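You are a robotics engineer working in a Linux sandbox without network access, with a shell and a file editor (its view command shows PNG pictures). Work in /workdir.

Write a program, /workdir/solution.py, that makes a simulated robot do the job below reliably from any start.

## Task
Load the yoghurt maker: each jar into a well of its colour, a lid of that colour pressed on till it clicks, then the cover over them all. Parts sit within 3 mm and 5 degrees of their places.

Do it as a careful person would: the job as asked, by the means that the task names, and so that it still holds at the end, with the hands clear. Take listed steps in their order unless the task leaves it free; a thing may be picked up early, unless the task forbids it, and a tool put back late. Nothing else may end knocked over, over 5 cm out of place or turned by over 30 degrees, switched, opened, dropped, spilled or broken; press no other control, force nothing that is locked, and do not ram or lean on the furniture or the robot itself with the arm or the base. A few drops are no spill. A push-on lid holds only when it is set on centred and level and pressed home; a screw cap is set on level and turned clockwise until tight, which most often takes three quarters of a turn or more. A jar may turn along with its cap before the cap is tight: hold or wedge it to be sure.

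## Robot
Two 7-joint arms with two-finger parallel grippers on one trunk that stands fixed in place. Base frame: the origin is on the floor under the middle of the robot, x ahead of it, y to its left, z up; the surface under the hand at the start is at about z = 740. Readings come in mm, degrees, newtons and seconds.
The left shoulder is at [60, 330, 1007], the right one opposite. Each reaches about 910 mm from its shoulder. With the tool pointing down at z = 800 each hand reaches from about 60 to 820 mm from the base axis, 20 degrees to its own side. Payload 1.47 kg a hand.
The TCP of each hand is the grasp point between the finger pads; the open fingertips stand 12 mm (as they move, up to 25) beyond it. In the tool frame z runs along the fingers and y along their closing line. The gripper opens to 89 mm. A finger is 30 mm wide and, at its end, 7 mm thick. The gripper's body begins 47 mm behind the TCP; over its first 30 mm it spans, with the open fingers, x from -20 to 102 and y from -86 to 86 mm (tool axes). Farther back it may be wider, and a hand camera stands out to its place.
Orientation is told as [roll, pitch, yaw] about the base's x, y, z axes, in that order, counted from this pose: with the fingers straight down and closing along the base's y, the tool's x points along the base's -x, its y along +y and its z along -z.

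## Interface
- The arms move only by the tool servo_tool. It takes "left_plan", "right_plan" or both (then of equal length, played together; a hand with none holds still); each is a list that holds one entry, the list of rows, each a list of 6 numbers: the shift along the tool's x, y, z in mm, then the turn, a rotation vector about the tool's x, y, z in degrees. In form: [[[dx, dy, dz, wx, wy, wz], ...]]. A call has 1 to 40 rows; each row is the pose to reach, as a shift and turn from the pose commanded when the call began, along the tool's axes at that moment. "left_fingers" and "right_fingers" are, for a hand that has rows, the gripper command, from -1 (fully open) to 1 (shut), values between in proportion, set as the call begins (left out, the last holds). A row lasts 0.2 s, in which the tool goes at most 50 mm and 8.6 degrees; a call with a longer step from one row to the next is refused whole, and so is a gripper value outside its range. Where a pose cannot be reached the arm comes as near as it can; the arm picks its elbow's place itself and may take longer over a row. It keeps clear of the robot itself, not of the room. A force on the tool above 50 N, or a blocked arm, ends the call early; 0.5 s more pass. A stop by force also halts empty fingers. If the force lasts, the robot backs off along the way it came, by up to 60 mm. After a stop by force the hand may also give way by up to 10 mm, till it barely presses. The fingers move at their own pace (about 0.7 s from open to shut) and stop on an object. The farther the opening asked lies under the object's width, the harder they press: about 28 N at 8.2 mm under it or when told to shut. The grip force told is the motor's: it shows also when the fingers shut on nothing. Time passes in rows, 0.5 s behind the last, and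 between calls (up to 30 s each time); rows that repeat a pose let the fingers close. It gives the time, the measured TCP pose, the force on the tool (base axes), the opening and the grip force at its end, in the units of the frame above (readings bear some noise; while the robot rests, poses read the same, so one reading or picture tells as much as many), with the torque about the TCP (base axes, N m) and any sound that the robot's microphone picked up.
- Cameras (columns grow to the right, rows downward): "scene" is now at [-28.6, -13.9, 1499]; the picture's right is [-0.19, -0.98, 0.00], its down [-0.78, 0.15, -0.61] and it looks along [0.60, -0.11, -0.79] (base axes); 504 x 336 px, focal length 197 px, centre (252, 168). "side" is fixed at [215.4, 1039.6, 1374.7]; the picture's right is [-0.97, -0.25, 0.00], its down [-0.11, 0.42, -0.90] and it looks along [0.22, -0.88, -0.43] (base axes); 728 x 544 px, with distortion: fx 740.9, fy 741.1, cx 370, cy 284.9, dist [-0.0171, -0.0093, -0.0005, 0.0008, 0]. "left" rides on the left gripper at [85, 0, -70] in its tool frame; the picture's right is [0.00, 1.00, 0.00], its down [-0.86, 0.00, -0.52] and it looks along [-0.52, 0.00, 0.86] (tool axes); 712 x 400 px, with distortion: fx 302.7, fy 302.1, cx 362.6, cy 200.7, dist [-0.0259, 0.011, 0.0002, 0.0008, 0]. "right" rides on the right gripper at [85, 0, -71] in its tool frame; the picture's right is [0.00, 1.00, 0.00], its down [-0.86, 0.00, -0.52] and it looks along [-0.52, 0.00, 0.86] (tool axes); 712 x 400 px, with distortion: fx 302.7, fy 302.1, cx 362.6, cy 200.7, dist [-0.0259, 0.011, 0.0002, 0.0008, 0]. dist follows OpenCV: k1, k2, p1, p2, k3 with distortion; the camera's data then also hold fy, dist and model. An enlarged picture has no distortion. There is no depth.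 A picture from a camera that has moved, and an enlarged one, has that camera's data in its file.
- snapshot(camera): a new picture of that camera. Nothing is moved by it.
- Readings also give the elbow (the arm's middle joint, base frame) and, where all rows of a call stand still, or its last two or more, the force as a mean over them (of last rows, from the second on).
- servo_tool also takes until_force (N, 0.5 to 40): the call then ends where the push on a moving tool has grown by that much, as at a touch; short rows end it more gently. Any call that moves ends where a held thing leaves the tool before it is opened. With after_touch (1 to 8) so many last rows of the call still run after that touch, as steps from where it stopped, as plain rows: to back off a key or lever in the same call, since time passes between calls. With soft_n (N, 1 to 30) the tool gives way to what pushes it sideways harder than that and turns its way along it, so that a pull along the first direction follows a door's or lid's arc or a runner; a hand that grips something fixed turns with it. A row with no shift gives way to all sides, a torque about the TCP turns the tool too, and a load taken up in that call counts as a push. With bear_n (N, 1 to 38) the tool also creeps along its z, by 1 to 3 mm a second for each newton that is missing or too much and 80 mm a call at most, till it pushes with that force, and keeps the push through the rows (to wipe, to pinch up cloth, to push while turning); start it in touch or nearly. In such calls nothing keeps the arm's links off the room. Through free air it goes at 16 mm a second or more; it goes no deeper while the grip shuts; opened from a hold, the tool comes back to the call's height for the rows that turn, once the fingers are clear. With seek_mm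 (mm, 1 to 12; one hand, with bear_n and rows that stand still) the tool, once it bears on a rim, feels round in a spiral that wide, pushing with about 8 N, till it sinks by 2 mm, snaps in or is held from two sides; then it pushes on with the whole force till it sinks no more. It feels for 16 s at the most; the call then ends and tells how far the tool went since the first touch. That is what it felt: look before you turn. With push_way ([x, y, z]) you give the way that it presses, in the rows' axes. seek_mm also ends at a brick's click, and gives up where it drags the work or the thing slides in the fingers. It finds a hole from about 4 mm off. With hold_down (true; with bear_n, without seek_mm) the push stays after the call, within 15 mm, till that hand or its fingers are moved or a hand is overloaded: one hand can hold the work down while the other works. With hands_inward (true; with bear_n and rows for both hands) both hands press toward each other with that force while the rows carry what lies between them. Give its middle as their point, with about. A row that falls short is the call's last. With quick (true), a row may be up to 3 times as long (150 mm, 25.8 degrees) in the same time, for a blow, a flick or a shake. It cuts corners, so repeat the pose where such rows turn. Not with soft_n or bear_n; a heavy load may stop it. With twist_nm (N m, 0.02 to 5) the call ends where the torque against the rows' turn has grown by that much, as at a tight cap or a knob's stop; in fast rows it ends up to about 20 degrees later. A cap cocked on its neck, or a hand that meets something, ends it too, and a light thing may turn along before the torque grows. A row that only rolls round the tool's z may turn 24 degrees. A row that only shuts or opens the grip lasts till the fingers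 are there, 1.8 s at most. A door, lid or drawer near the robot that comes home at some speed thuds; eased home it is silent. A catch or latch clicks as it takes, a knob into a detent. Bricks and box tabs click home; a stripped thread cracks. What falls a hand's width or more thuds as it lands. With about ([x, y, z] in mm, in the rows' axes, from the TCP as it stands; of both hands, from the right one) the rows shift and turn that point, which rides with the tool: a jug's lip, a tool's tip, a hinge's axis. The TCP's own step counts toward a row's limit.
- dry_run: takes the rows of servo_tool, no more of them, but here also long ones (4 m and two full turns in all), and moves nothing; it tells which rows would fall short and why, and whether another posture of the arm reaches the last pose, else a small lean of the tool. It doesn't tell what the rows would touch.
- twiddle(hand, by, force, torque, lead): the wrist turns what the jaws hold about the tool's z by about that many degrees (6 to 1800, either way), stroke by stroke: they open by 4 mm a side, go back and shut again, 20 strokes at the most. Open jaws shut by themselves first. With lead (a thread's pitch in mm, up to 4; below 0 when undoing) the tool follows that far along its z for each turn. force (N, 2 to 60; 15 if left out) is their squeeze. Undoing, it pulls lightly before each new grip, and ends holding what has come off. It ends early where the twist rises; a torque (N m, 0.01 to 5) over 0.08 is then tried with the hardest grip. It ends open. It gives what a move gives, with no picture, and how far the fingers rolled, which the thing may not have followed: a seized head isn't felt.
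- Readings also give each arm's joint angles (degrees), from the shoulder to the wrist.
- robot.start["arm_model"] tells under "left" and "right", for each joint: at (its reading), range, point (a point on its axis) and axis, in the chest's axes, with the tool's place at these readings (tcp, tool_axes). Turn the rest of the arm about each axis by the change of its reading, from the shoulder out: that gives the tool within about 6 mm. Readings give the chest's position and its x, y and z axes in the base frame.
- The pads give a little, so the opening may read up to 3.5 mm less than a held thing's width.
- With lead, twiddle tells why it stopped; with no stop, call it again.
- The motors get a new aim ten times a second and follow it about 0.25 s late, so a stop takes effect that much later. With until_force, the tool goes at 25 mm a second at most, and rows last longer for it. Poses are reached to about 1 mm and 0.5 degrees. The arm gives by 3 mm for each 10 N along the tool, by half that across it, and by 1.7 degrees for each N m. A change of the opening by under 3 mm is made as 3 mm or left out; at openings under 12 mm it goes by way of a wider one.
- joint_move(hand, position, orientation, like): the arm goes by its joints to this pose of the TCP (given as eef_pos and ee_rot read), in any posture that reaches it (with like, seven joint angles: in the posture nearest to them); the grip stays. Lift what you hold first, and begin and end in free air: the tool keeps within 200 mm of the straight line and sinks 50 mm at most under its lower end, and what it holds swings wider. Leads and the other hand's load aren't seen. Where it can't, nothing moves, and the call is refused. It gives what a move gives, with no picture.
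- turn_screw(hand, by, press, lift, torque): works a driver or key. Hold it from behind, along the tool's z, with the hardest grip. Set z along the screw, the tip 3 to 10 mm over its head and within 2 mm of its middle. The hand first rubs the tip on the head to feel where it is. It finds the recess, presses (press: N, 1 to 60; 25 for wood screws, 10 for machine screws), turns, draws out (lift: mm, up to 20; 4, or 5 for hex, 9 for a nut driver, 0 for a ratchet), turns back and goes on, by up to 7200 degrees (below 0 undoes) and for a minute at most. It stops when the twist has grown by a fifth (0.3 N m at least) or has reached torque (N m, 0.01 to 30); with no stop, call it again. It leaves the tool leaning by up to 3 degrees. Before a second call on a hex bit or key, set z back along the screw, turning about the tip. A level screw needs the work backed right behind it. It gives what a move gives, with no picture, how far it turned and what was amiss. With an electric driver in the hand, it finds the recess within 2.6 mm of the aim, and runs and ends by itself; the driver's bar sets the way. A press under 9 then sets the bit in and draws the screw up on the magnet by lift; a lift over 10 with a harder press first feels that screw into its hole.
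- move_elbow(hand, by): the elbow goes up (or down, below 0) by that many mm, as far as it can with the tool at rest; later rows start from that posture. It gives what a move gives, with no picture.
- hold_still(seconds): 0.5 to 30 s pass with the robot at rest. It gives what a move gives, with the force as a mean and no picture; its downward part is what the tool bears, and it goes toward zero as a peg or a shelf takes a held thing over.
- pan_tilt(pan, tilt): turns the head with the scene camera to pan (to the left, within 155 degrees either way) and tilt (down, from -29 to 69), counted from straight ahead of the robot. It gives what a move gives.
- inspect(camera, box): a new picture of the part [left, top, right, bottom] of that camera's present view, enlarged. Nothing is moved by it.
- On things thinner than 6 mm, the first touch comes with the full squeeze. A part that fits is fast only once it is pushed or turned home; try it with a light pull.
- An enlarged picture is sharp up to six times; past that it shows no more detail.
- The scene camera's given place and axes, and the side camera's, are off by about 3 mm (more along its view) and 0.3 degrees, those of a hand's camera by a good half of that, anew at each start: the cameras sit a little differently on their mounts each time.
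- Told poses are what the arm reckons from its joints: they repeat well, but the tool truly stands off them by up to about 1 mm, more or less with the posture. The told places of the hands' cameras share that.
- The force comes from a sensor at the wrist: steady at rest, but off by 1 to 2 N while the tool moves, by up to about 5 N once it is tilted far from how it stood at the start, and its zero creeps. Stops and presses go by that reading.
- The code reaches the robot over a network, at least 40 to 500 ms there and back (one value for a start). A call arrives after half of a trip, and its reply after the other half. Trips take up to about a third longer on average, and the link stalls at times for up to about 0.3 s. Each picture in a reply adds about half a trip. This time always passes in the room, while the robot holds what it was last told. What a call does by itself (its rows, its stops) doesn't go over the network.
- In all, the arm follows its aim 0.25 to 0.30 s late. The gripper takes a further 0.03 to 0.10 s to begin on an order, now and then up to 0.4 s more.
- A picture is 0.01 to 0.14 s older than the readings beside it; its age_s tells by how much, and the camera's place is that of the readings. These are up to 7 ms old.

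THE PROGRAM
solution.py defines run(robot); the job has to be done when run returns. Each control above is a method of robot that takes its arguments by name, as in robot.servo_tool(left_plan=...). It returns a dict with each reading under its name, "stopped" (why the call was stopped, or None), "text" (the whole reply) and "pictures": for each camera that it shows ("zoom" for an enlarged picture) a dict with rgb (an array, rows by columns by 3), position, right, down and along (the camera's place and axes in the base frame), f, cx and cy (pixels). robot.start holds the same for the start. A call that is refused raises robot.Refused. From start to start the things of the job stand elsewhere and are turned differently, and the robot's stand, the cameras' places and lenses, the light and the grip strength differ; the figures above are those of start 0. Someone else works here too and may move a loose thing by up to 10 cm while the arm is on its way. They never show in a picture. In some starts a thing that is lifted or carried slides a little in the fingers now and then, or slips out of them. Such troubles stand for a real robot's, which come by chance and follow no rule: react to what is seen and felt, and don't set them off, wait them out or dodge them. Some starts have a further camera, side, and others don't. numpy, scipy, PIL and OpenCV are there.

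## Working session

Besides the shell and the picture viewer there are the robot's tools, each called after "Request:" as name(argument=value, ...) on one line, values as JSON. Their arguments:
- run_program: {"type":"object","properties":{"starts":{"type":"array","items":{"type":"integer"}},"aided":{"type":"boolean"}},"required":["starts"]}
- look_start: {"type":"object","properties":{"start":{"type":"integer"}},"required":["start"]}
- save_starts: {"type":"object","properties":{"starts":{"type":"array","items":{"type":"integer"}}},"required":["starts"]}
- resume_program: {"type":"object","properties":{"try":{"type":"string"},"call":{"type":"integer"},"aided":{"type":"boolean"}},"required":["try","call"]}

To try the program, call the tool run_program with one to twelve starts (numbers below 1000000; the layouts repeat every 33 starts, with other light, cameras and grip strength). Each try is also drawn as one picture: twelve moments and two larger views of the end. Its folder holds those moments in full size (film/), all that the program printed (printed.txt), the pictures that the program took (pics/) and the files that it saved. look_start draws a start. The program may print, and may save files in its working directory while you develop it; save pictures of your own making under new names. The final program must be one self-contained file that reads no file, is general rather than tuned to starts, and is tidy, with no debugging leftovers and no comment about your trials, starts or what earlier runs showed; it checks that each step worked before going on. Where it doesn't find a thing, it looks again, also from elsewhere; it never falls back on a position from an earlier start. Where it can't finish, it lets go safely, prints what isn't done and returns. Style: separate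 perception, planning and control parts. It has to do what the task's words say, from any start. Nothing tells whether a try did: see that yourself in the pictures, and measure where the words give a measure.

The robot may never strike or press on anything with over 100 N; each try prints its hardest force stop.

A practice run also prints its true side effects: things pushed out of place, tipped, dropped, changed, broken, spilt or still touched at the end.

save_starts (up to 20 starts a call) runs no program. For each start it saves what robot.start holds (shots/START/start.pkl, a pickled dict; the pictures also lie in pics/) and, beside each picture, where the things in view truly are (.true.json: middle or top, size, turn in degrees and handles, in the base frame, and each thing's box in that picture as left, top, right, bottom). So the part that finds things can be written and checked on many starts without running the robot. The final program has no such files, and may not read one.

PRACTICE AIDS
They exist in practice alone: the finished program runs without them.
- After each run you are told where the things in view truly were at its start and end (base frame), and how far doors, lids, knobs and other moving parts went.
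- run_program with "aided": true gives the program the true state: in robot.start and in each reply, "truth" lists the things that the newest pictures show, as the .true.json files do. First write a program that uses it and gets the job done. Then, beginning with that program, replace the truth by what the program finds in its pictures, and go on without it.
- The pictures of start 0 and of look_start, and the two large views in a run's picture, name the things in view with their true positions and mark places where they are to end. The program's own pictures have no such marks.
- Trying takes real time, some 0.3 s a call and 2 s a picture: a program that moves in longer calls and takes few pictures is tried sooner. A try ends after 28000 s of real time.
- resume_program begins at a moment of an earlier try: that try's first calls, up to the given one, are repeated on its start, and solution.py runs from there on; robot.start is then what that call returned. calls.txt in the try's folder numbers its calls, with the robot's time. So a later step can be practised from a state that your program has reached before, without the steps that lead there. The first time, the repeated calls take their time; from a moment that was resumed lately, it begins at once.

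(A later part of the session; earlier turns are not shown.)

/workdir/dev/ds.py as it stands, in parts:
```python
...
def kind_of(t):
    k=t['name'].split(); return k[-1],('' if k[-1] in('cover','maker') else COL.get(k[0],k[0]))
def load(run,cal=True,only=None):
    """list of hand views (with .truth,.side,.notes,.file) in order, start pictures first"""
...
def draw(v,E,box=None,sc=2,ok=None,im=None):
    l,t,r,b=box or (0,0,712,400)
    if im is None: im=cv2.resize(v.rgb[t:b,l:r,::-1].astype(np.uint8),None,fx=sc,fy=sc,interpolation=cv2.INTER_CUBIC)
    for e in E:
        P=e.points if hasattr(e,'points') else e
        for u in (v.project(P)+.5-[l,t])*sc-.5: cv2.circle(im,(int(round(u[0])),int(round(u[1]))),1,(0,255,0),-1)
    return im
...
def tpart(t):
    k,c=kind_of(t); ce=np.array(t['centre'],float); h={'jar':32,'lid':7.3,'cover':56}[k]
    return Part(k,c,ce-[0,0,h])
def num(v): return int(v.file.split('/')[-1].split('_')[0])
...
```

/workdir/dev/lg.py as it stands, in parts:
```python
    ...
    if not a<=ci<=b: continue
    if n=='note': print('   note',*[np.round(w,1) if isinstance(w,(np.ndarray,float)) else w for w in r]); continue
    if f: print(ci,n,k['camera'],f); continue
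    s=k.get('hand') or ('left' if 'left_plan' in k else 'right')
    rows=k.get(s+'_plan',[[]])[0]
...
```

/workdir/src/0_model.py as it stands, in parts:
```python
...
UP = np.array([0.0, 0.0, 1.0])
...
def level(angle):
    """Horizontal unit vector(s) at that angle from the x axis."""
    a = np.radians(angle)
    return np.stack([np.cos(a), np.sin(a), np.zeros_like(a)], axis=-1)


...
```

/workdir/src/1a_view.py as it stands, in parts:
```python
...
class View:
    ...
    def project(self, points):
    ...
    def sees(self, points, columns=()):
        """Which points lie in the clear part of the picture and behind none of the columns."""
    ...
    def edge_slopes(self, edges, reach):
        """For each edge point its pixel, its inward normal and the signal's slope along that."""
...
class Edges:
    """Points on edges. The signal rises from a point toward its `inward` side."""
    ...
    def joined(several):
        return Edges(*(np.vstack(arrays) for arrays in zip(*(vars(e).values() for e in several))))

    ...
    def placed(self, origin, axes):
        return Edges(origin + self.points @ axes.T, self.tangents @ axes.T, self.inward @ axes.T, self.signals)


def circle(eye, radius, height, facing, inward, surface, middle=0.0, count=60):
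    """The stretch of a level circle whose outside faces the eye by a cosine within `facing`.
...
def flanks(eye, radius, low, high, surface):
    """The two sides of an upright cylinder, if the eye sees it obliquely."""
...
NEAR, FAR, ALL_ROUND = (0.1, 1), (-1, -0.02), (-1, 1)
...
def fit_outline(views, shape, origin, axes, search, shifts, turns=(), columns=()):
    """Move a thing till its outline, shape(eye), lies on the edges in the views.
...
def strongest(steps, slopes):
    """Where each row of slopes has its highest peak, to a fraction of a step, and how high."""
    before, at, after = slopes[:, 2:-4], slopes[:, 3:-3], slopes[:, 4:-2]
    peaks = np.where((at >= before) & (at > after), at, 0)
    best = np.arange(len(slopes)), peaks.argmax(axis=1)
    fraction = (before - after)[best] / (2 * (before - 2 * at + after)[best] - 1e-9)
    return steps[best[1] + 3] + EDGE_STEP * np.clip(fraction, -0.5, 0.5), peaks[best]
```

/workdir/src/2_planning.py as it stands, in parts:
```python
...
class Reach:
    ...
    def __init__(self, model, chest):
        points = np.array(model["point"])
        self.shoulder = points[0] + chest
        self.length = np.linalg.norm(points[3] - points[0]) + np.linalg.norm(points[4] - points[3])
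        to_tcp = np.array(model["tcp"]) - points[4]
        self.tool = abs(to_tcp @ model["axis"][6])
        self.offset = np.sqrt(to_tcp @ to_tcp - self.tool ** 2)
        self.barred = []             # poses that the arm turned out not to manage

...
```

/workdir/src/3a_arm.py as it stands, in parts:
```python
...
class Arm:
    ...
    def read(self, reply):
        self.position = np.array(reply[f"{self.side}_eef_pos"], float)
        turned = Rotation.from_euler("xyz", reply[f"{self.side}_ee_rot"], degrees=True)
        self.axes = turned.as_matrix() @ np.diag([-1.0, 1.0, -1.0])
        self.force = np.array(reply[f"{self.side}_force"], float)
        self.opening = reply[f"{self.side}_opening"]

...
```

Request:
run_program(starts=[1,99], aided=true)

```text
start 1: the program ran to its end; ended at 1009 s after 561 calls; force stops 0; side effects: none; picture: runs/015_start1/film.png
truly, at the start (base frame, mm): yoghurt maker middle [630.0, -90.0, 765.0], turned -90.0 degrees; blueberry yoghurt jar middle [461.0, 277.0, 772.0], turned 166.0 degrees; maple yoghurt jar middle [714.0, 90.0, 772.0], turned -75.0 degrees; strawberry yoghurt jar middle [550.0, 244.0, 772.0], turned -154.0 degrees; maple yoghurt jar middle [559.0, 73.0, 772.0], turned -2.0 degrees; blueberry yoghurt jar middle [645.0, 272.0, 772.0], turned 89.0 degrees; strawberry yoghurt jar middle [627.0, 160.0, 772.0], turned 19.0 degrees; maple yoghurt jar middle [531.0, 162.0, 772.0], turned -171.0 degrees; yoghurt maker cover middle [695.0, -384.0, 796.0], turned 33.0 degrees; blue jar lid middle [443.0, -11.0, 747.0], turned -13.0 degrees; yellow jar lid middle [470.0, -279.0, 747.0], turned 11.0 degrees; red jar lid middle [446.0, -90.0, 747.0], turned 4.0 degrees; yellow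 jar lid middle [414.0, 185.0, 747.0], turned 24.0 degrees; blue jar lid middle [463.0, -442.0, 747.0], turned 16.0 degrees; red jar lid middle [464.0, 74.0, 747.0], turned 178.0 degrees; yellow jar lid middle [463.0, -196.0, 747.0], turned -12.0 degrees
truly, at the end (base frame, mm): yoghurt maker middle [630.0, -90.0, 765.0], turned -90.0 degrees; blueberry yoghurt jar middle [698.0, -57.0, 810.0], turned 133.0 degrees; maple yoghurt jar middle [584.0, -149.0, 810.0], turned -98.0 degrees; strawberry yoghurt jar middle [648.0, -18.0, 810.0], turned -175.0 degrees; maple yoghurt jar middle [584.0, -31.0, 810.0], turned -11.0 degrees; blueberry yoghurt jar middle [556.0, -90.0, 810.0], turned 30.0 degrees; strawberry yoghurt jar middle [647.0, -163.0, 810.0], turned -6.0 degrees; maple yoghurt jar middle [698.0, -122.0, 810.0], turned -161.0 degrees; yoghurt maker cover middle [689.0, -373.0, 796.0], turned 33.0 degrees; blue jar lid middle [698.0, -57.0, 839.0], turned -22.0 degrees; yellow jar lid middle [584.0, -31.0, 839.0], turned 34.0 degrees; red jar lid middle [647.0, -163.0, 839.0], turned -12.0 degrees; yellow jar lid middle [698.0, -122.0, 839.0], turned 38.0 degrees; blue jar lid middle [556.0, -90.0, 839.0], turned 107.0 degrees; red jar lid middle [648.0, -18.0, 839.0], turned 136.0 degrees; yellow jar lid middle [584.0, -149.0, 839.0], turned -2.0 degrees
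Setback: the right arm fell short of its goal
Setback: the left arm fell short of its goal
grip False [3.400e+00 1.000e-01 1.095e+02] 0.0
Setback: the yoghurt maker is no longer where it was
Setback: the yoghurt maker is no longer where it was
grip False [2.700e+00 1.000e-01 1.099e+02] 0.0
Setback: the yoghurt maker is no longer where it was
Not done: the cover is not in place

start 99: the program ran to its end; ended at 1023 s after 499 calls; force stops 0; side effects: none; picture: runs/015_start99/film.png
truly, at the start (base frame, mm): yoghurt maker middle [580.0, -152.0, 765.0], turned -92.0 degrees; blueberry yoghurt jar middle [576.0, 103.0, 772.0], turned -176.0 degrees; maple yoghurt jar middle [581.0, 24.0, 772.0], turned -68.0 degrees; strawberry yoghurt jar middle [429.0, 230.0, 772.0], turned 46.0 degrees; maple yoghurt jar middle [486.0, 18.0, 772.0], turned -95.0 degrees; blueberry yoghurt jar middle [682.0, 220.0, 772.0], turned -104.0 degrees; strawberry yoghurt jar middle [683.0, 25.0, 772.0], turned -53.0 degrees; maple yoghurt jar middle [492.0, 103.0, 772.0], turned -107.0 degrees; yoghurt maker cover middle [584.0, -417.0, 796.0], turned -85.0 degrees; blue jar lid middle [591.0, 191.0, 747.0], turned -133.0 degrees; yellow jar lid middle [400.0, -309.0, 747.0], turned 141.0 degrees; red jar lid middle [369.0, -70.0, 747.0], turned -16.0 degrees; yellow jar lid middle [403.0, 147.0, 747.0], turned -177.0 degrees; blue jar lid middle [407.0, -490.0, 747.0], turned 114.0 degrees; red jar lid middle [402.0, 16.0, 747.0], turned 5.0 degrees; yellow jar lid middle [401.0, -221.0, 747.0], turned 171.0 degrees
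truly, at the end (base frame, mm): yoghurt maker middle [580.0, -152.0, 765.0], turned -92.0 degrees; blueberry yoghurt jar middle [650.0, -122.0, 810.0], turned -161.0 degrees; maple yoghurt jar middle [532.0, -209.0, 810.0], turned -88.0 degrees; strawberry yoghurt jar middle [595.0, -226.0, 810.0], turned 1.0 degrees; maple yoghurt jar middle [537.0, -91.0, 810.0], turned -93.0 degrees; blueberry yoghurt jar middle [506.0, -150.0, 810.0], turned -86.0 degrees; strawberry yoghurt jar middle [600.0, -81.0, 810.0], turned -64.0 degrees; maple yoghurt jar middle [648.0, -188.0, 810.0], turned -139.0 degrees; yoghurt maker cover middle [595.0, -415.0, 796.0], turned -88.0 degrees; blue jar lid middle [506.0, -150.0, 839.0], turned 165.0 degrees; yellow jar lid middle [648.0, -188.0, 839.0], turned -174.0 degrees; red jar lid middle [600.0, -81.0, 839.0], turned 3.0 degrees; yellow jar lid middle [537.0, -91.0, 839.0], turned 155.0 degrees; blue jar lid middle [650.0, -122.0, 839.0], turned 88.0 degrees; red jar lid middle [595.0, -226.0, 839.0], turned -19.0 degrees; yellow jar lid middle [532.0, -209.0, 839.0], turned 128.0 degrees
Setback: the right arm fell short of its goal
Setback: the red lid slipped out of the fingers
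Setback: the cover is no longer where it was
grip False [  1.6   0.4 112.6] -0.0
Setback: the yoghurt maker is no longer where it was
Setback: the cover slipped out of the fingers
Setback: the right arm was stopped: stopped in row 3 (right hand): the held thing left the tool; the commanded pose is now the measured one
Not done: the cover is not in place
```

```bash
cd /workdir; python3 dev/lg.py runs/015_start1 > dev/a.txt; grep -n -B6 "fell short" dev/a.txt | cut -c1-200; n=$(grep -n "transfer.*cover" dev/a.txt | head -1 | cut -d: -f1); sed -n "$n,+32p" dev/a.txt | cut -c1-200
```

```text
Traceback (most recent call last):
  File "/workdir/dev/lg.py", line 17, in <module>
    print(ci,n[:5],s[0],len(rows),extra,'t',r.get('time_s'),np.array(r[s+'_eef_pos']),np.array(r[s+'_ee_rot']),'F',np.array(r[s+'_force']),'o',r[s+'_opening'],'g',r[s+'_grip_force'],(r.get('stopped') or '')[:70],*heard)
                                                                     ~^^^^^^^^^^^^^^
KeyError: 'right_eef_pos'
sed: -e expression #1, char 1: unknown command: ','
```

```bash
cd /workdir && python3 dev/lg.py runs/015_start99 > dev/b.txt; grep -n -B5 "fell short" dev/b.txt | cut -c1-200; grep -E "note (pressed|seat|confirm)" dev/a.txt dev/b.txt | cut -c10-120; python3 dev/slip.py runs/015_start99
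```

```text
runs/015_start99 Setback: the red lid slipped out of the fingers
   445.9 [402.2, 15.1, 763.8] 55.7 27.8 [([402.0, 15.0, 748.0], 0, 5.0)] []
   449.1 [402.1, 15.0, 845.0] 0.0 20.3 [([401.0, 16.0, 747.0], 0, 16.0)] ['stopped in row 5 (right hand): the held thing left the tool; the commanded pose is now the measured one']
   453.6 [359.2, -420.2, 1076.9] 0.0 20.6 [([401.0, 16.0, 747.0], 0, 16.0)] []
   456.8 [359.2, -420.2, 1076.8] 0.0 20.0 [([401.0, 16.0, 747.0], 0, 16.0)] []
   None None None None [([401.0, 16.0, 747.0], 0, 16.0)] []
   459.3 [359.2, -420.1, 1076.8] 0.0 20.5 [([401.0, 16.0, 747.0], 0, 16.0)] []
   None None None None [([401.0, 16.0, 747.0], 0, 16.0)] []
runs/015_start99 Setback: the cover slipped out of the fingers
   994.7 [581.6, -412.9, 855.7] 31.6 28.4 [([585.0, -413.0, 796.0], 0, -85.0)] []
   998.5 [581.7, -412.9, 975.1] 31.6 27.6 [([585.0, -413.0, 915.0], 0, -85.0)] []
   1002.6 [574.9, -153.0, 972.6] 31.3 28.1 [([578.0, -151.0, 909.0], 0, -59.0)] []
   1004.9 [578.0, -153.0, 972.8] 31.3 27.9 [([581.0, -152.0, 909.0], 0, -59.0)] []
   1010.2 [577.9, -153.5, 896.1] 31.3 27.8 [([581.0, -152.0, 833.0], 0, -59.0)] []
   1013.6 [578.2, -152.8, 975.4] 31.3 27.9 [([581.0, -152.0, 912.0], 0, -59.0)] []
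   1018.5 [579.9, -412.8, 895.8] 31.3 28.0 [([583.0, -413.0, 832.0], 0, -87.0)] []
   1021.8 [581.1, -414.0, 875.9] 0.0 20.0 [([595.0, -415.0, 796.0], 0, -88.0)] ["stopped in row 8 (right hand): the force on the tool changed by as much as was asked; the commanded pose now lies on the row's line, as far along as the tool got"]
   1022.9 [580.5, -412.3, 897.4] 0.0 20.0 [([595.0, -415.0, 796.0], 0, -88.0)] ['stopped in row 3 (right hand): the held thing left the tool; the commanded pose is now the measured one']Traceback (most recent call last):
  File "/workdir/dev/lg.py", line 17, in <module>
    print(ci,n[:5],s[0],len(rows),extra,'t',r.get('time_s'),np.array(r[s+'_eef_pos']),np.array(r[s+'_ee_rot']),'F',np.array(r[s+'_force']),'o',r[s+'_opening'],'g',r[s+'_grip_force'],(r.get('stopped') or '')[:70],*heard)
                                                                     ~^^^^^^^^^^^^^^
KeyError: 'right_eef_pos'
```

```bash
cd /workdir && python3 - <<'EOF'
p='dev/lg.py'; s=open(p).read()
s=s.replace("    s=k.get('hand')","    if n=='dry_run': print(ci,'dry',r['text'][:160]); continue\n    s=k.get('hand')")
s=s.replace("np.round(w,1) if","np.round(w,2 if isinstance(w,float) else 1) if")
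open(p,'w').write(s)
EOF
python3 dev/lg.py runs/015_start1 > dev/a.txt; python3 dev/lg.py runs/015_start99 > dev/b.txt; grep -h -B5 "fell short" dev/a.txt dev/b.txt | cut -c1-200; n=$(grep -n "transfer.*cover" dev/a.txt | head -1 | cut -d: -f1); sed -n "$n,+32p" dev/a.txt | cut -c1-200;  grep -h -E "note (pressed|seat|confirm)" dev/a.txt dev/b.txt | cut -c9-120 | paste - - - | cut -c1-200 | head -24
```

```text
   note transfer right yellow lid [413.3 186.2 740.8] 0.0 55.61 0.0 yellow lid of well 2 29.76 0.0
181 servo l 21 {} t 341.4 [ 358.   421.3 1074.5] [   0.4    0.  -179.9] F [-0.1  0.   0. ] o 60.5 g 0.1 
182 dry every row is in reach
183 servo r 19 {'right_fingers': -0.55} t 346.1 [409.7 183.1 802.4] [   0.1   -0.2 -124.1] F [ 0.4 -0.7  0.1] o 69.1 g 0.0 
184 servo r 4 {} t 347.5 [409.6 182.9 802.3] [   0.1   -0.2 -124.1] F [ 0.4 -0.6  0.1] o 69.1 g 0.2 
   note Setback: the right arm fell short of its goal
--
241 servo l 6 {} t 446.0 [ 589.4 -153.8  872.5] [  0.3  10.2 137.7] F [ 0.   0.2 -0.4] o 0.0 g 22.7 
242 servo l 9 {} t 448.4 [ 589.8 -153.8  898.2] [  0.3  10.3 137.7] F [ 0.   0.2 -0.5] o 0.0 g 22.1 
   note transfer right yellow lid [ 470.7 -277.9  740.3] 0.0 7.22 0.0 yellow lid of well 2 29.76 0.0
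243 servo l 22 {} t 456.4 [ 364.2  421.7 1078.8] [  0.2  -0.5 179.7] F [0.  0.1 0. ] o 0.0 g 22.1 
244 servo l 4 {} t 457.9 [ 364.3  421.6 1078.7] [  0.2  -0.6 179.6] F [-0.1  0.   0.2] o 0.0 g 21.9 
   note Setback: the left arm fell short of its goal
--
   note transfer right yellow jar [487.1  17.8 739.7] 0.0 39.15 0.0 yellow jar of well 2 26.69 0.0
154 servo l 21 {} t 332.2 [ 359.7  421.4 1077.7] [   0.1   -0.1 -179.9] F [-0.1  0.3 -0.5] o 60.0 g 0.0 
155 dry every row is in reach
156 servo r 19 {'right_fingers': -0.46} t 337.4 [482.6  18.3 841.8] [  -0.2   -0.4 -140.4] F [0.1 0.2 0.1] o 65.2 g 0.1 
157 servo r 4 {} t 339.1 [482.7  18.3 841.9] [  -0.2   -0.4 -140.4] F [0.1 0.2 0.1] o 65.2 g 0.1 
   note Setback: the right arm fell short of its goal
   note transfer right cover [ 695.2 -379.5  741.4] 0.0 -4.47 0.0 cover 22.97 0.0
446 dry every row is in reach
447 servo r 10 {'right_fingers': -0.17} t 810.4 [ 693.9 -379.8  898. ] [  0.1  -0.1 175.4] F [ 0.3 -1.3  0.4] o 52.5 g 0.1 
448 snapshot right 495_right.png
   note part cover 0.41 49 [-4.3  1.5  0.6]
449 servo r 4 {} t 812.1 [ 691.8 -380.1  894.6] [  0.1  -0.1 175.4] F [ 0.1 -1.5  0.5] o 52.5 g 0.1 
450 servo r 12 {'until_force': 6.0} t 815.2 [ 691.6 -380.2  856.5] [  0.1  -0.1 175.4] F [ 0.1 -1.7  0.8] o 52.5 g 0.1 
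451 servo r 4 {'right_fingers': 1.0} t 817.1 [ 691.8 -380.1  856.8] [  0.2   0.1 175.4] F [-0.3 -1.9  1.9] o 31.7 g 27.6 
452 snapshot right 499_right.png
   note gripfit 0.51 48
   note grip True [  3.   -0.5 110.1] -0.0
453 dry every row is in reach
454 servo r 8 {} t 820.0 [ 691.3 -379.5  976.2] [  0.1   0.1 175.5] F [ 0.2 -1.6 -2.3] o 31.7 g 28.0 
455 servo r 18 {} t 824.3 [625.9 -91.9 972.1] [   0.6   -0.1 -157. ] F [ 0.1 -1.8 -2. ] o 31.7 g 27.5 
456 snapshot right 503_right.png
   note gripfit 0.69 66
   note grip True [  3.4   0.1 109.5] 0.0
   note maker 0.56 32 [-0.1  0.9  0.4]
457 servo r 3 {} t 825.8 [626.1 -91.5 969.7] [   0.1    0.1 -157. ] F [ 0.1 -1.9 -2.2] o 31.7 g 28.2 
458 servo r 22 {'until_force': 6.0} t 830.9 [626.5 -92.2 893.1] [   0.1    0.1 -157. ] F [ 0.2 -1.5 -2.3] o 31.7 g 27.8 
459 snapshot right 506_right.png
   note gripfit 0.18 18
   note grip False [  3.4   0.1 109.5] 0.0
   note maker 0.29 16 [ 0.3 -0.1 -0.1]
   note Setback: the yoghurt maker is no longer where it was
460 dry every row is in reach
461 servo r 6 {} t 833.5 [626.3 -90.8 973.2] [   0.1    0.1 -157. ] F [ 0.2 -1.5 -2.2] o 31.7 g 27.7 
462 servo r 21 {} t 838.4 [ 687.9 -378.5  894.6] [  0.3   0.2 175.8] F [ 0.  -1.6 -2.3] o 31.7 g 28.2 
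463 snapshot right 510_right.png
   note gripfit 0.65 62
   note grip True [  3.4   0.1 109.5] -0.0
464 servo r 12 {'until_force': 6.0} t 841.7 [ 688.  -380.2  856.9] [  0.2   0.1 175.3] F [ 0.  -1.8 -1.7] o 31.7 g 27.9 
465 servo r 15 {'until_force': 6.0} t 843.4 [ 688.3 -380.   856.9] [  0.2   0.2 175.3] F [-0.2 -1.6 -1.5] o 31.7 g 28.0 stopped in row 6 (right hand): the force on the tool changed by as muc
seat blue jar of well 0 True -0.03 -0.0 [-0.4  0.   0.2]	confirm True [ 1.2  0.3 -0.1]	seat blue jar of well 3 True -0.3 0.0 [0.1 0.1 0.1]
confirm True [ 0.8 -0.5  0.1]	seat yellow jar of well 6 True -0.58 0.0 [ 0.1 -0.3  0.2]	confirm True [ 0.7  0.3 -0.2]
seat red jar of well 1 True 0.33 0.0 [-0.2  0.1  0.5]	confirm True [ 1.4 -1.   0.8]	seat yellow jar of well 2 True 0.34 -0.0 [ 0.  -0.3  0.4]
confirm True [0.7 0.4 0.7]	seat red jar of well 5 True -0.09 0.0 [ 0.3 -0.2  0.2]	confirm True [1.3 0.3 0.1]
seat yellow jar of well 4 True -0.21 0.0 [ 0.4 -0.1 -0.1]	confirm True [ 0.8 -0.5  0.2]	seat yellow lid of well 4 True 0.02 0.0 [-0.5  0.5  0.3]
confirm True [ 0.1 -0.3  0. ]	pressed True [-2.1  2.8 21.3] [-0.4  0.5 -1.3]	seat yellow lid of well 2 True 1.34 0.0 [ 0.1 -0.8  1.4]
confirm True [0.5 0.3 1.3]	pressed True [-1.2 -1.2 17.5] [-0.1 -0.5 -1.3]	seat red lid of well 1 True 1.4 0.0 [-0.7 -1.2  1.2]
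confirm True [0.4 0.6 1. ]	pressed True [-1.3 -0.6 15. ] [-0.8 -0.1 -1.6]	seat blue lid of well 3 True 1.73 0.0 [-0.1 -1.2  1.2]
confirm True [ 0.5 -0.   0.9]	pressed True [-2.8 -2.  14.2] [ 0.1  0.  -1.3]	seat blue lid of well 0 True -0.65 3.39 [-0.3  0.   0.4]
confirm True [-0.1  0.4  0.3]	pressed True [-2.7  1.8 19.4] [-0.8  0.1 -1.2]	seat red lid of well 5 True 1.29 -0.0 [-0.2 -2.1  1.2]
confirm True [0.1 0.2 0.5]	pressed True [-3.  -1.1 17.5] [-0.4 -0.3 -1.3]	seat yellow lid of well 6 True 1.03 -0.0 [-0.3 -2.1  1.5]
confirm True [0.5 0.1 0.7]	pressed True [-2.2 -0.6 16.3] [-0.2 -0.6 -1.3]	seat yellow jar of well 6 True -0.65 -0.0 [-0.1 -0.1  0.2]
confirm True [ 1.  -0.1 -0.1]	seat red jar of well 5 True -0.35 0.0 [-0.4 -0.2  0.8]	confirm True [1.4 0.2 0.2]
seat blue jar of well 0 True -0.36 -0.0 [ 0.  -0.4  0.4]	confirm True [ 0.8  0.7 -0.5]	seat yellow jar of well 4 True -0.05 -0.0 [0.5 0.1 0.3]
confirm True [0.9 0.2 0.2]	seat red jar of well 1 True 0.11 0.0 [ 0.  -0.1  0.3]	confirm True [ 0.9 -0.8  0.5]
seat blue jar of well 3 True 0.39 0.0 [-0.1 -0.1 -0.3]	confirm True [ 1.  -1.   0.8]	seat yellow jar of well 2 True -0.08 -0.0 [-0.4 -0.2  0.5]
confirm True [0.9 0.3 0.1]	seat red lid of well 1 True 0.9 0.0 [-1.   0.   0.8]	confirm True [-0.4  0.2  0.1]
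pressed True [-1.6  1.9 16. ] [ 0.   0.1 -1.2]	seat yellow lid of well 4 True 0.97 0.0 [-0.5 -0.2  0.5]	confirm True [0.2 0.4 0.9]
pressed True [-4.8 -1.4 21.1] [-0.8 -0.4 -1.3]	seat blue lid of well 3 True 1.23 0.0 [-0.5 -0.1  0.8]	confirm True [0.2 0.1 0.6]
pressed True [-1.   1.2 11.7] [-0.4  0.  -1.1]	seat yellow lid of well 2 True 1.26 -0.0 [-0.3 -0.1  0.2]	confirm True [0.3 0.4 1. ]
pressed True [-2.5 -1.7 13.8] [-0.4 -0.2 -1.2]	seat blue lid of well 0 True 1.54 -0.0 [-1.  -0.2  0.5]	confirm True [0.2 0.2 0.8]
pressed True [-1.9 -0.7 24.2] [-0.9 -0.5 -1.3]	seat yellow lid of well 6 True 1.16 -0.0 [-0.9 -0.2  1.1]	confirm True [0.8 0.4 0.9]
pressed True [-3.7 -0.7 21.4] [-0.5 -0.2 -1.4]	seat red lid of well 5 True 1.25 -0.0 [-0.9 -0.2  0.6]	confirm True [0.3 0.1 0.8]
pressed True [-4.5 -1.1 14.6] [-0.5 -0.4 -1. ]		
```

```bash
cd /workdir && python3 - <<'EOF'
import cv2,numpy as np
ims=[cv2.imread(f'runs/015_start1/pics/{n}_right.png') for n in (495,499,503,506)]
cv2.imwrite('dev/t.png',np.vstack([np.hstack(ims[:2]),np.hstack(ims[2:])]))
EOF
```

```text
(no output)
```

View /workdir/dev/t.png

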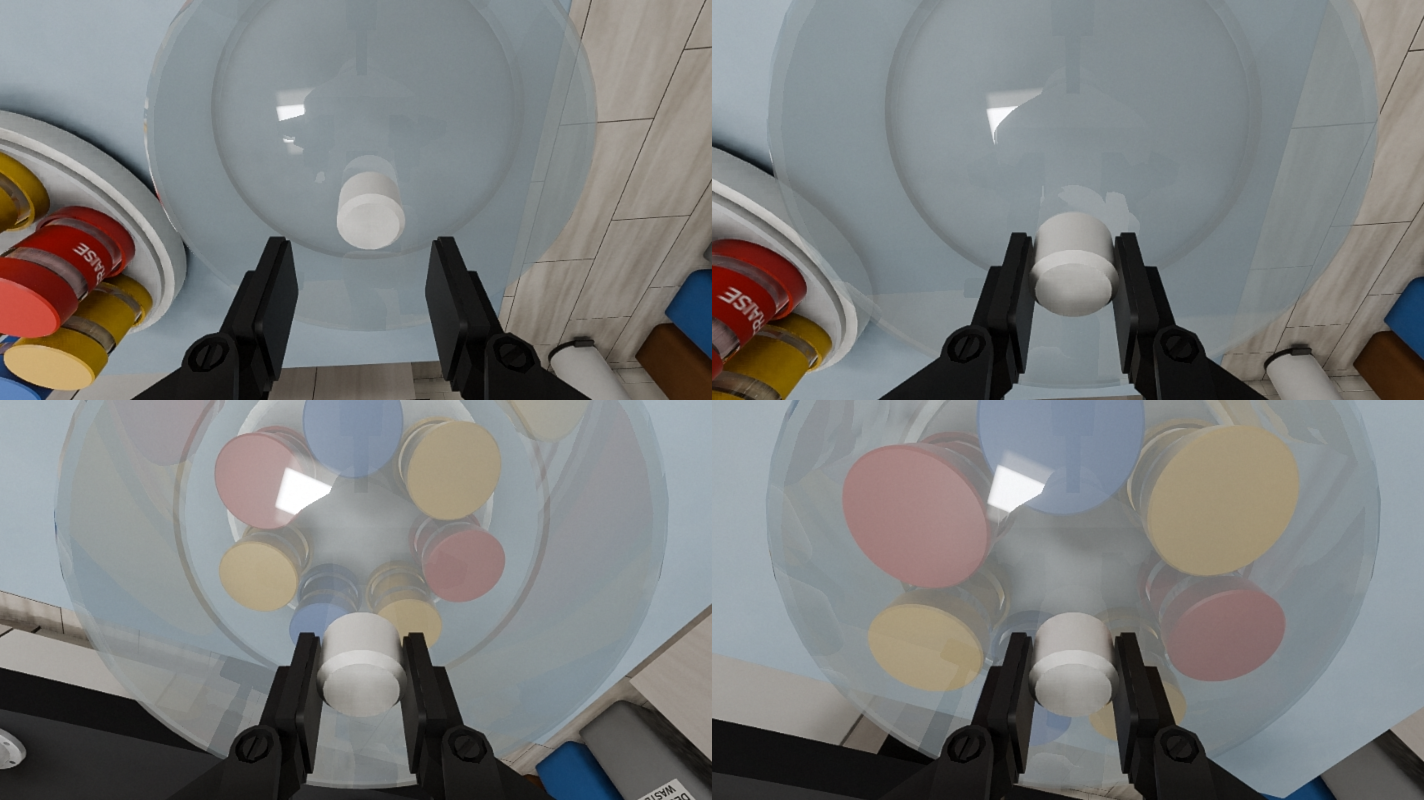

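```bash
cd /workdir && cat > dev/t16.py <<'EOF'
exec(open('/workdir/dev/ds.py').read())
A=load('runs/015_start1',only=lambda n:n in(495,499,503,506)); V=[v for v in A if num(v) in (495,499,503,506)]
ims=[]
for v in V:
    t=[t for t in v.truth if kind_of(t)[0]=='cover'][0]; p=tpart(t); print(t['centre'],t['tilt'],v.tool_position)
    eye=v.eye-p.base
    def shape(eye): return Edges.joined([circle(eye,16,108.5,FAR,(-1,0),'pale',count=40),circle(eye,16,108.5,NEAR,(-1,0),'any',count=40),circle(eye,12.5,112,ALL_ROUND,(-1,0),'any',count=40),circle(eye,16,87,NEAR,(0,1),'pale',count=40),flanks(eye,16,91,106,'pale')])
    f=fit_outline([v],shape,p.base,np.eye(3),(5,5,3),np.diag([8,8,5]))
    print(f.origin-p.base,f.support,f.count)
    u=v.project(f.origin+100*UP).astype(int); box=(u[0]-70,u[1]-70,u[0]+70,u[1]+70)
    E=shape(v.eye-f.origin).placed(f.origin,f.axes)
    if num(v)!=503: ims+=[draw(v,[],box,3),draw(v,[E],box,3)]
    if num(v)==499:
        big=draw(v,[f.origin+r*level(np.arange(0,360,4.))+z*UP for r,z in((115,0),(115,80))],None,2)
a=np.vstack([np.hstack(ims[0::2]),np.hstack(ims[1::2])])
cv2.imwrite('dev/t.png',a); cv2.imwrite('dev/t2.jpg',big)
EOF
python3 dev/t16.py
```

```text
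[695.0, -384.0, 796.0] 0 [ 693.4  -377.36  898.02]
[-1.07  2.24  1.45] 0.782608695652174 72
[696.0, -380.0, 796.0] 0 [ 691.61 -378.1   857.15]
[-0.69  1.55  1.19] 0.5930232558139535 51
[629.0, -91.0, 911.0] 0 [624.92 -90.02 972.02]
[-0.53  2.27  1.31] 0.7093023255813954 61
[630.0, -90.0, 832.0] 0 [626.01 -90.04 893.37]
[-0.61  1.37  1.49] 0.7011494252873564 61
```

View /workdir/dev/t.png

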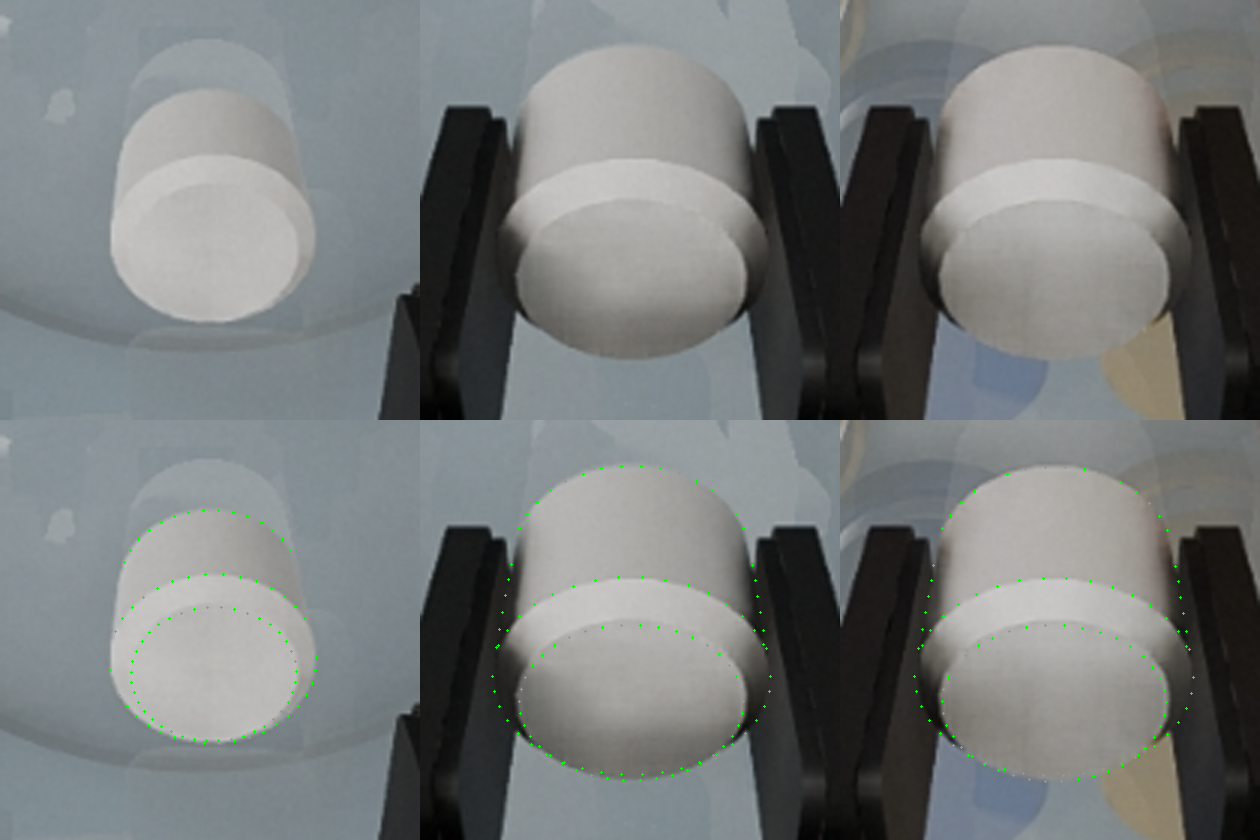

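View /workdir/dev/t2.jpg

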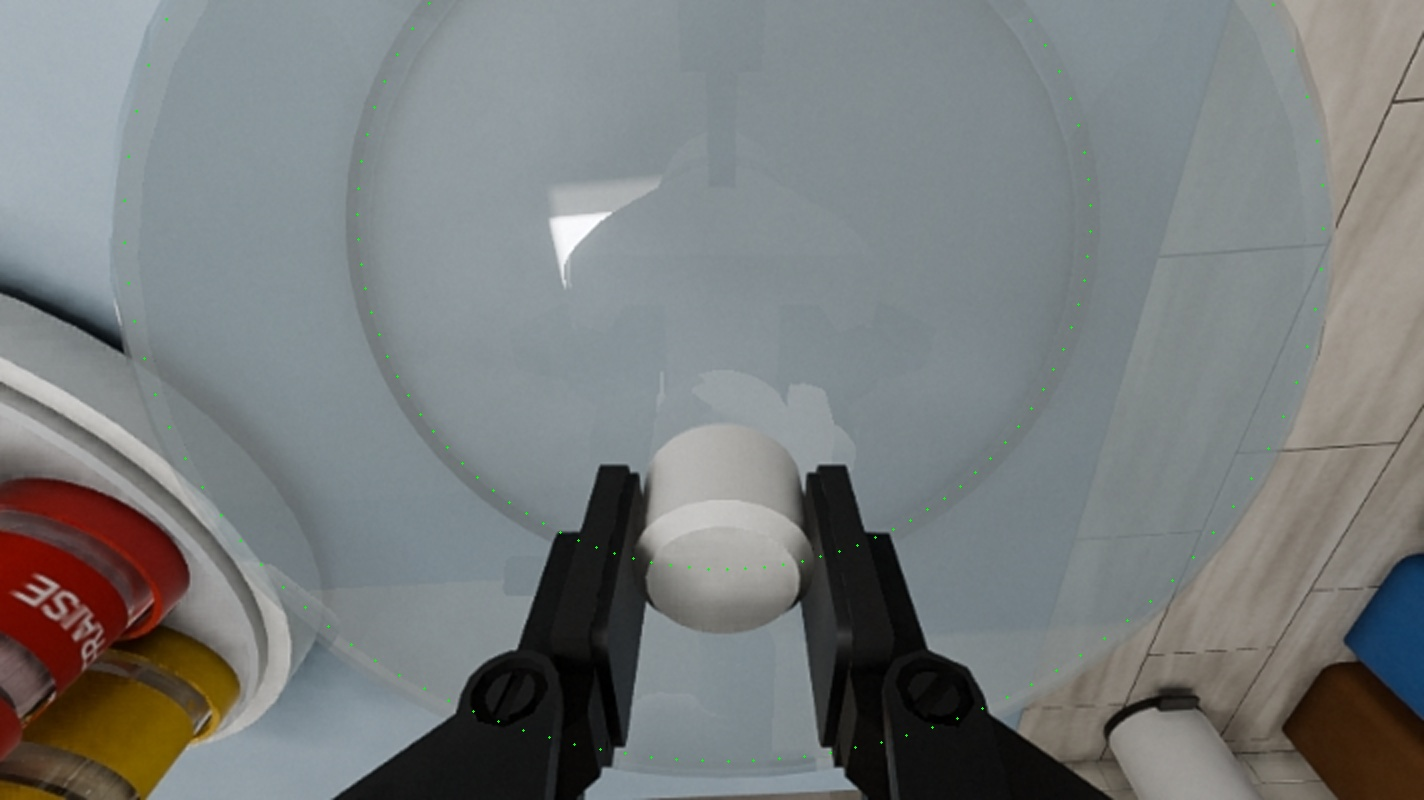

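```bash
cd /workdir && cat > dev/t16.py <<'EOF'
exec(open('/workdir/dev/ds.py').read())
def fams(eye):
    return dict(base=circle(eye,15.9,87,NEAR,(0,1),'any',count=40),bevel=circle(eye,15.9,108.7,(0.2,1),(0,1),'any',count=40),
      topfar=circle(eye,12.8,112,(-1,-.4),(-1,0),'any',count=40),topnear=circle(eye,12.8,112,(-.4,1),(-1,0),'any',count=40),
      flank=flanks(eye,15.9,91,106,'any'),shoulder=circle(eye,115,83.5,FAR,(-1,0),'any',count=120),rim=circle(eye,115,0,ALL_ROUND,(-1,0),'any',count=120))
for run in ('runs/015_start1','runs/015_start99'):
  A=load(run,only=lambda n:n>(490 if run[-1]=='1' else 440))
  for v in A:
    if v.rgb.shape[0]<10 or num(v)<100: continue
    T=[t for t in v.truth if kind_of(t)[0]=='cover']
    if not T or np.linalg.norm(T[0]['centre']-v.tool_position)>120: continue
    p=tpart(T[0])
    f=fit_outline([v],lambda e:Edges.joined(list(fams(e).values())[:5]),p.base,np.eye(3),(5,5,3),np.diag([8,8,5]))
    out=[]
    for k,e in fams(v.eye-f.origin).items():
        e=e.placed(f.origin,f.axes); e=e[v.sees(e.points)]
        if len(e.points)<3: continue
        px,n,st,sl=v.edge_slopes(e,3 if k not in('shoulder','rim') else 5); o,s=strongest(st,sl); g=s>2
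        out.append(f"{k} {np.median(o[g]) if g.any() else 0:+.1f}({g.sum()}/{len(g)})")
    print(num(v),round(v.opening),f.origin-p.base,round(f.support,2),*out)
EOF
python3 dev/t16.py 2>&1 | cut -c1-220
```

```text
495 52 [-0.57  2.3   2.06] 0.82 base +0.1(14/15) bevel +0.1(13/13) topfar -0.1(13/13) topnear -0.3(20/27) shoulder +1.8(75/76) rim -4.2(66/86)
499 32 [-0.65  1.54  0.92] 0.93 base +0.1(16/16) bevel +0.3(14/14) topfar +0.0(14/14) topnear -0.3(24/26) shoulder -0.1(64/64) rim -0.5(45/77)
503 32 [-0.74  2.27  0.69] 0.96 base +0.1(16/16) bevel +0.2(14/14) topfar -0.0(14/14) topnear -0.5(25/26) shoulder -1.1(63/64) rim +0.3(76/78)
506 32 [-0.67  1.34  1.04] 0.94 base +0.1(16/16) bevel +0.3(14/14) topfar +0.0(14/14) topnear -0.4(25/26) shoulder -1.0(64/64) rim +0.8(26/78)
510 32 [-0.64  1.94  0.31] 0.91 base +0.1(15/16) bevel +0.2(14/14) topfar +0.0(14/14) topnear -0.4(24/26) shoulder -0.6(64/64) rim +0.3(73/78)
544 52 [-0.22  1.61  2.28] 0.79 base +0.1(14/15) bevel +0.0(13/13) topfar -0.1(13/13) topnear -0.3(18/27) shoulder +2.2(70/76) rim -4.0(67/86)
548 32 [-0.77  2.22  0.89] 0.93 base +0.0(15/16) bevel +0.5(14/14) topfar +0.0(14/14) topnear -0.3(25/26) shoulder -0.1(63/64) rim -0.4(39/77)
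553 32 [-1.01  1.83  0.74] 0.9 base +0.2(16/16) bevel +0.1(14/14) topfar -0.0(12/14) topnear -0.6(24/26) shoulder -0.6(65/65) rim -0.1(70/77)
556 32 [-0.04  1.54  0.56] 0.94 base +0.3(16/16) bevel +0.1(14/14) topfar -0.0(14/14) topnear -0.6(25/26) shoulder -0.3(61/64) rim -0.5(73/77)
590 52 [-0.1   1.93  1.64] 0.84 base -0.1(14/15) bevel +0.1(13/13) topfar -0.1(13/13) topnear -0.3(19/27) flank +0.2(12/12) shoulder +1.8(73/77) rim -4.2(68/86)
594 32 [0.01 1.45 0.83] 0.97 base +0.1(16/16) bevel +0.3(14/14) topfar +0.0(14/14) topnear -0.3(26/26) shoulder -0.2(63/64) rim -0.5(40/78)
598 32 [-1.14  2.02  0.58] 0.9 base +0.3(16/16) bevel +0.1(14/14) topfar -0.1(11/14) topnear -0.5(24/26) shoulder -1.1(64/64) rim +0.0(73/78)
601 32 [-0.68  1.55  0.49] 0.94 base +0.3(16/16) bevel +0.0(14/14) topfar -0.1(14/14) topnear -0.5(24/26) shoulder -0.8(64/64) rim +1.7(28/78)
605 32 [-0.38  2.28  0.16] 0.94 base +0.1(15/16) bevel +0.2(14/14) topfar +0.1(14/14) topnear -0.4(26/26) shoulder -0.7(65/65) rim +0.4(71/77)
507 52 [ 1.58 -0.45  1.53] 0.82 base +0.0(13/15) bevel -0.1(13/13) topfar -0.2(13/13) topnear -0.3(20/27) shoulder +2.1(72/77) rim -4.0(66/84)
536 52 [ 1.62 -0.42  1.71] 0.84 base +0.2(13/15) bevel -0.1(13/13) topfar -0.2(13/13) topnear -0.3(23/27) shoulder +2.3(75/77) rim -3.9(65/83)
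540 32 [ 0.59 -0.95  0.04] 0.91 base +0.1(14/15) bevel +0.2(14/14) topfar -0.0(15/15) topnear -0.3(23/25) shoulder +0.4(62/62) rim -2.9(48/79)
544 31 [ 0.99 -1.08  0.  ] 0.94 base +0.2(15/15) bevel +0.0(13/13) topfar -0.2(15/15) topnear -0.4(24/25) shoulder -0.5(64/64) rim -0.2(76/77)
547 31 [ 0.89 -0.63 -0.19] 0.96 base +0.1(15/15) bevel +0.2(13/13) topfar +0.0(15/15) topnear -0.4(24/25) shoulder -0.6(63/63) rim +0.4(22/77)
551 31 [ 0.75 -0.88  0.32] 0.97 base +0.3(15/15) bevel +0.1(13/13) topfar -0.1(15/15) topnear -0.4(25/25) shoulder -0.6(63/65) rim +0.1(76/77)
```

```bash
cd /workdir && sed -i 's/15\.9/16/g; s/108\.7/109/; s/12\.8/13/g; s/115,83\.5/115,84/' dev/t16.py && python3 dev/t16.py 2>&1 | cut -c1-220 | sed -n '1,7p;15,20p'
```

```text
495 52 [-1.03  2.36  1.25] 0.84 base +0.1(14/15) bevel -0.1(13/13) topfar -0.1(13/13) topnear +0.0(21/27) shoulder +1.4(75/76) rim -4.5(68/86)
499 32 [-1.15  1.55  0.36] 0.91 base +0.0(15/16) bevel +0.0(14/14) topfar +0.0(14/14) topnear +0.0(24/26) shoulder -0.9(64/64) rim -0.8(37/77)
503 32 [-1.19  2.08  0.14] 0.96 base +0.1(16/16) bevel -0.1(14/14) topfar -0.1(14/14) topnear +0.0(25/26) shoulder -1.5(65/65) rim +0.2(75/77)
506 32 [-1.11  1.13  0.49] 0.94 base +0.0(16/16) bevel -0.1(14/14) topfar +0.0(14/14) topnear +0.1(25/26) shoulder -1.5(65/65) rim +0.3(26/78)
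510 32 [-1.12  1.96 -0.25] 0.93 base +0.0(15/16) bevel -0.0(14/14) topfar +0.0(14/14) topnear -0.0(25/26) shoulder -1.2(65/65) rim -0.3(73/78)
544 52 [-0.79  1.65  1.32] 0.81 base +0.0(14/15) bevel -0.1(13/13) topfar -0.2(13/13) topnear +0.1(19/27) flank +0.1(12/12) shoulder +1.6(73/76) rim -4.5(67/86)
548 32 [-1.3   2.24  0.3 ] 0.93 base -0.0(15/16) bevel +0.1(14/14) topfar +0.0(14/14) topnear +0.0(25/26) shoulder -0.3(65/65) rim -0.8(31/77)
507 52 [ 1.13 -0.38  0.73] 0.82 base +0.1(13/15) bevel -0.2(13/13) topfar -0.3(13/13) topnear +0.1(21/27) shoulder +1.7(73/77) rim -4.3(68/83)
536 52 [ 1.16 -0.33  0.86] 0.84 base +0.2(13/15) bevel -0.2(13/13) topfar -0.2(13/13) topnear +0.1(23/27) shoulder +1.7(73/77) rim -4.3(65/84)
540 32 [ 0.05 -0.87 -0.58] 0.93 base +0.1(14/15) bevel -0.0(14/14) topfar +0.0(15/15) topnear +0.1(23/25) shoulder -0.1(63/63) rim -0.3(38/78)
544 31 [ 0.48 -1.25 -0.66] 0.93 base +0.2(15/15) bevel -0.2(13/13) topfar -0.3(15/15) topnear +0.0(24/25) shoulder -0.9(64/64) rim -0.7(76/77)
547 31 [ 0.42 -0.79 -0.82] 0.96 base +0.1(15/15) bevel -0.1(13/13) topfar -0.0(15/15) topnear +0.0(24/25) shoulder -1.1(64/64) rim -0.5(23/77)
551 31 [ 0.24 -0.78 -0.31] 0.97 base +0.2(15/15) bevel -0.3(13/13) topfar -0.1(15/15) topnear +0.0(25/25) shoulder -0.9(65/65) rim -0.4(76/78)
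```

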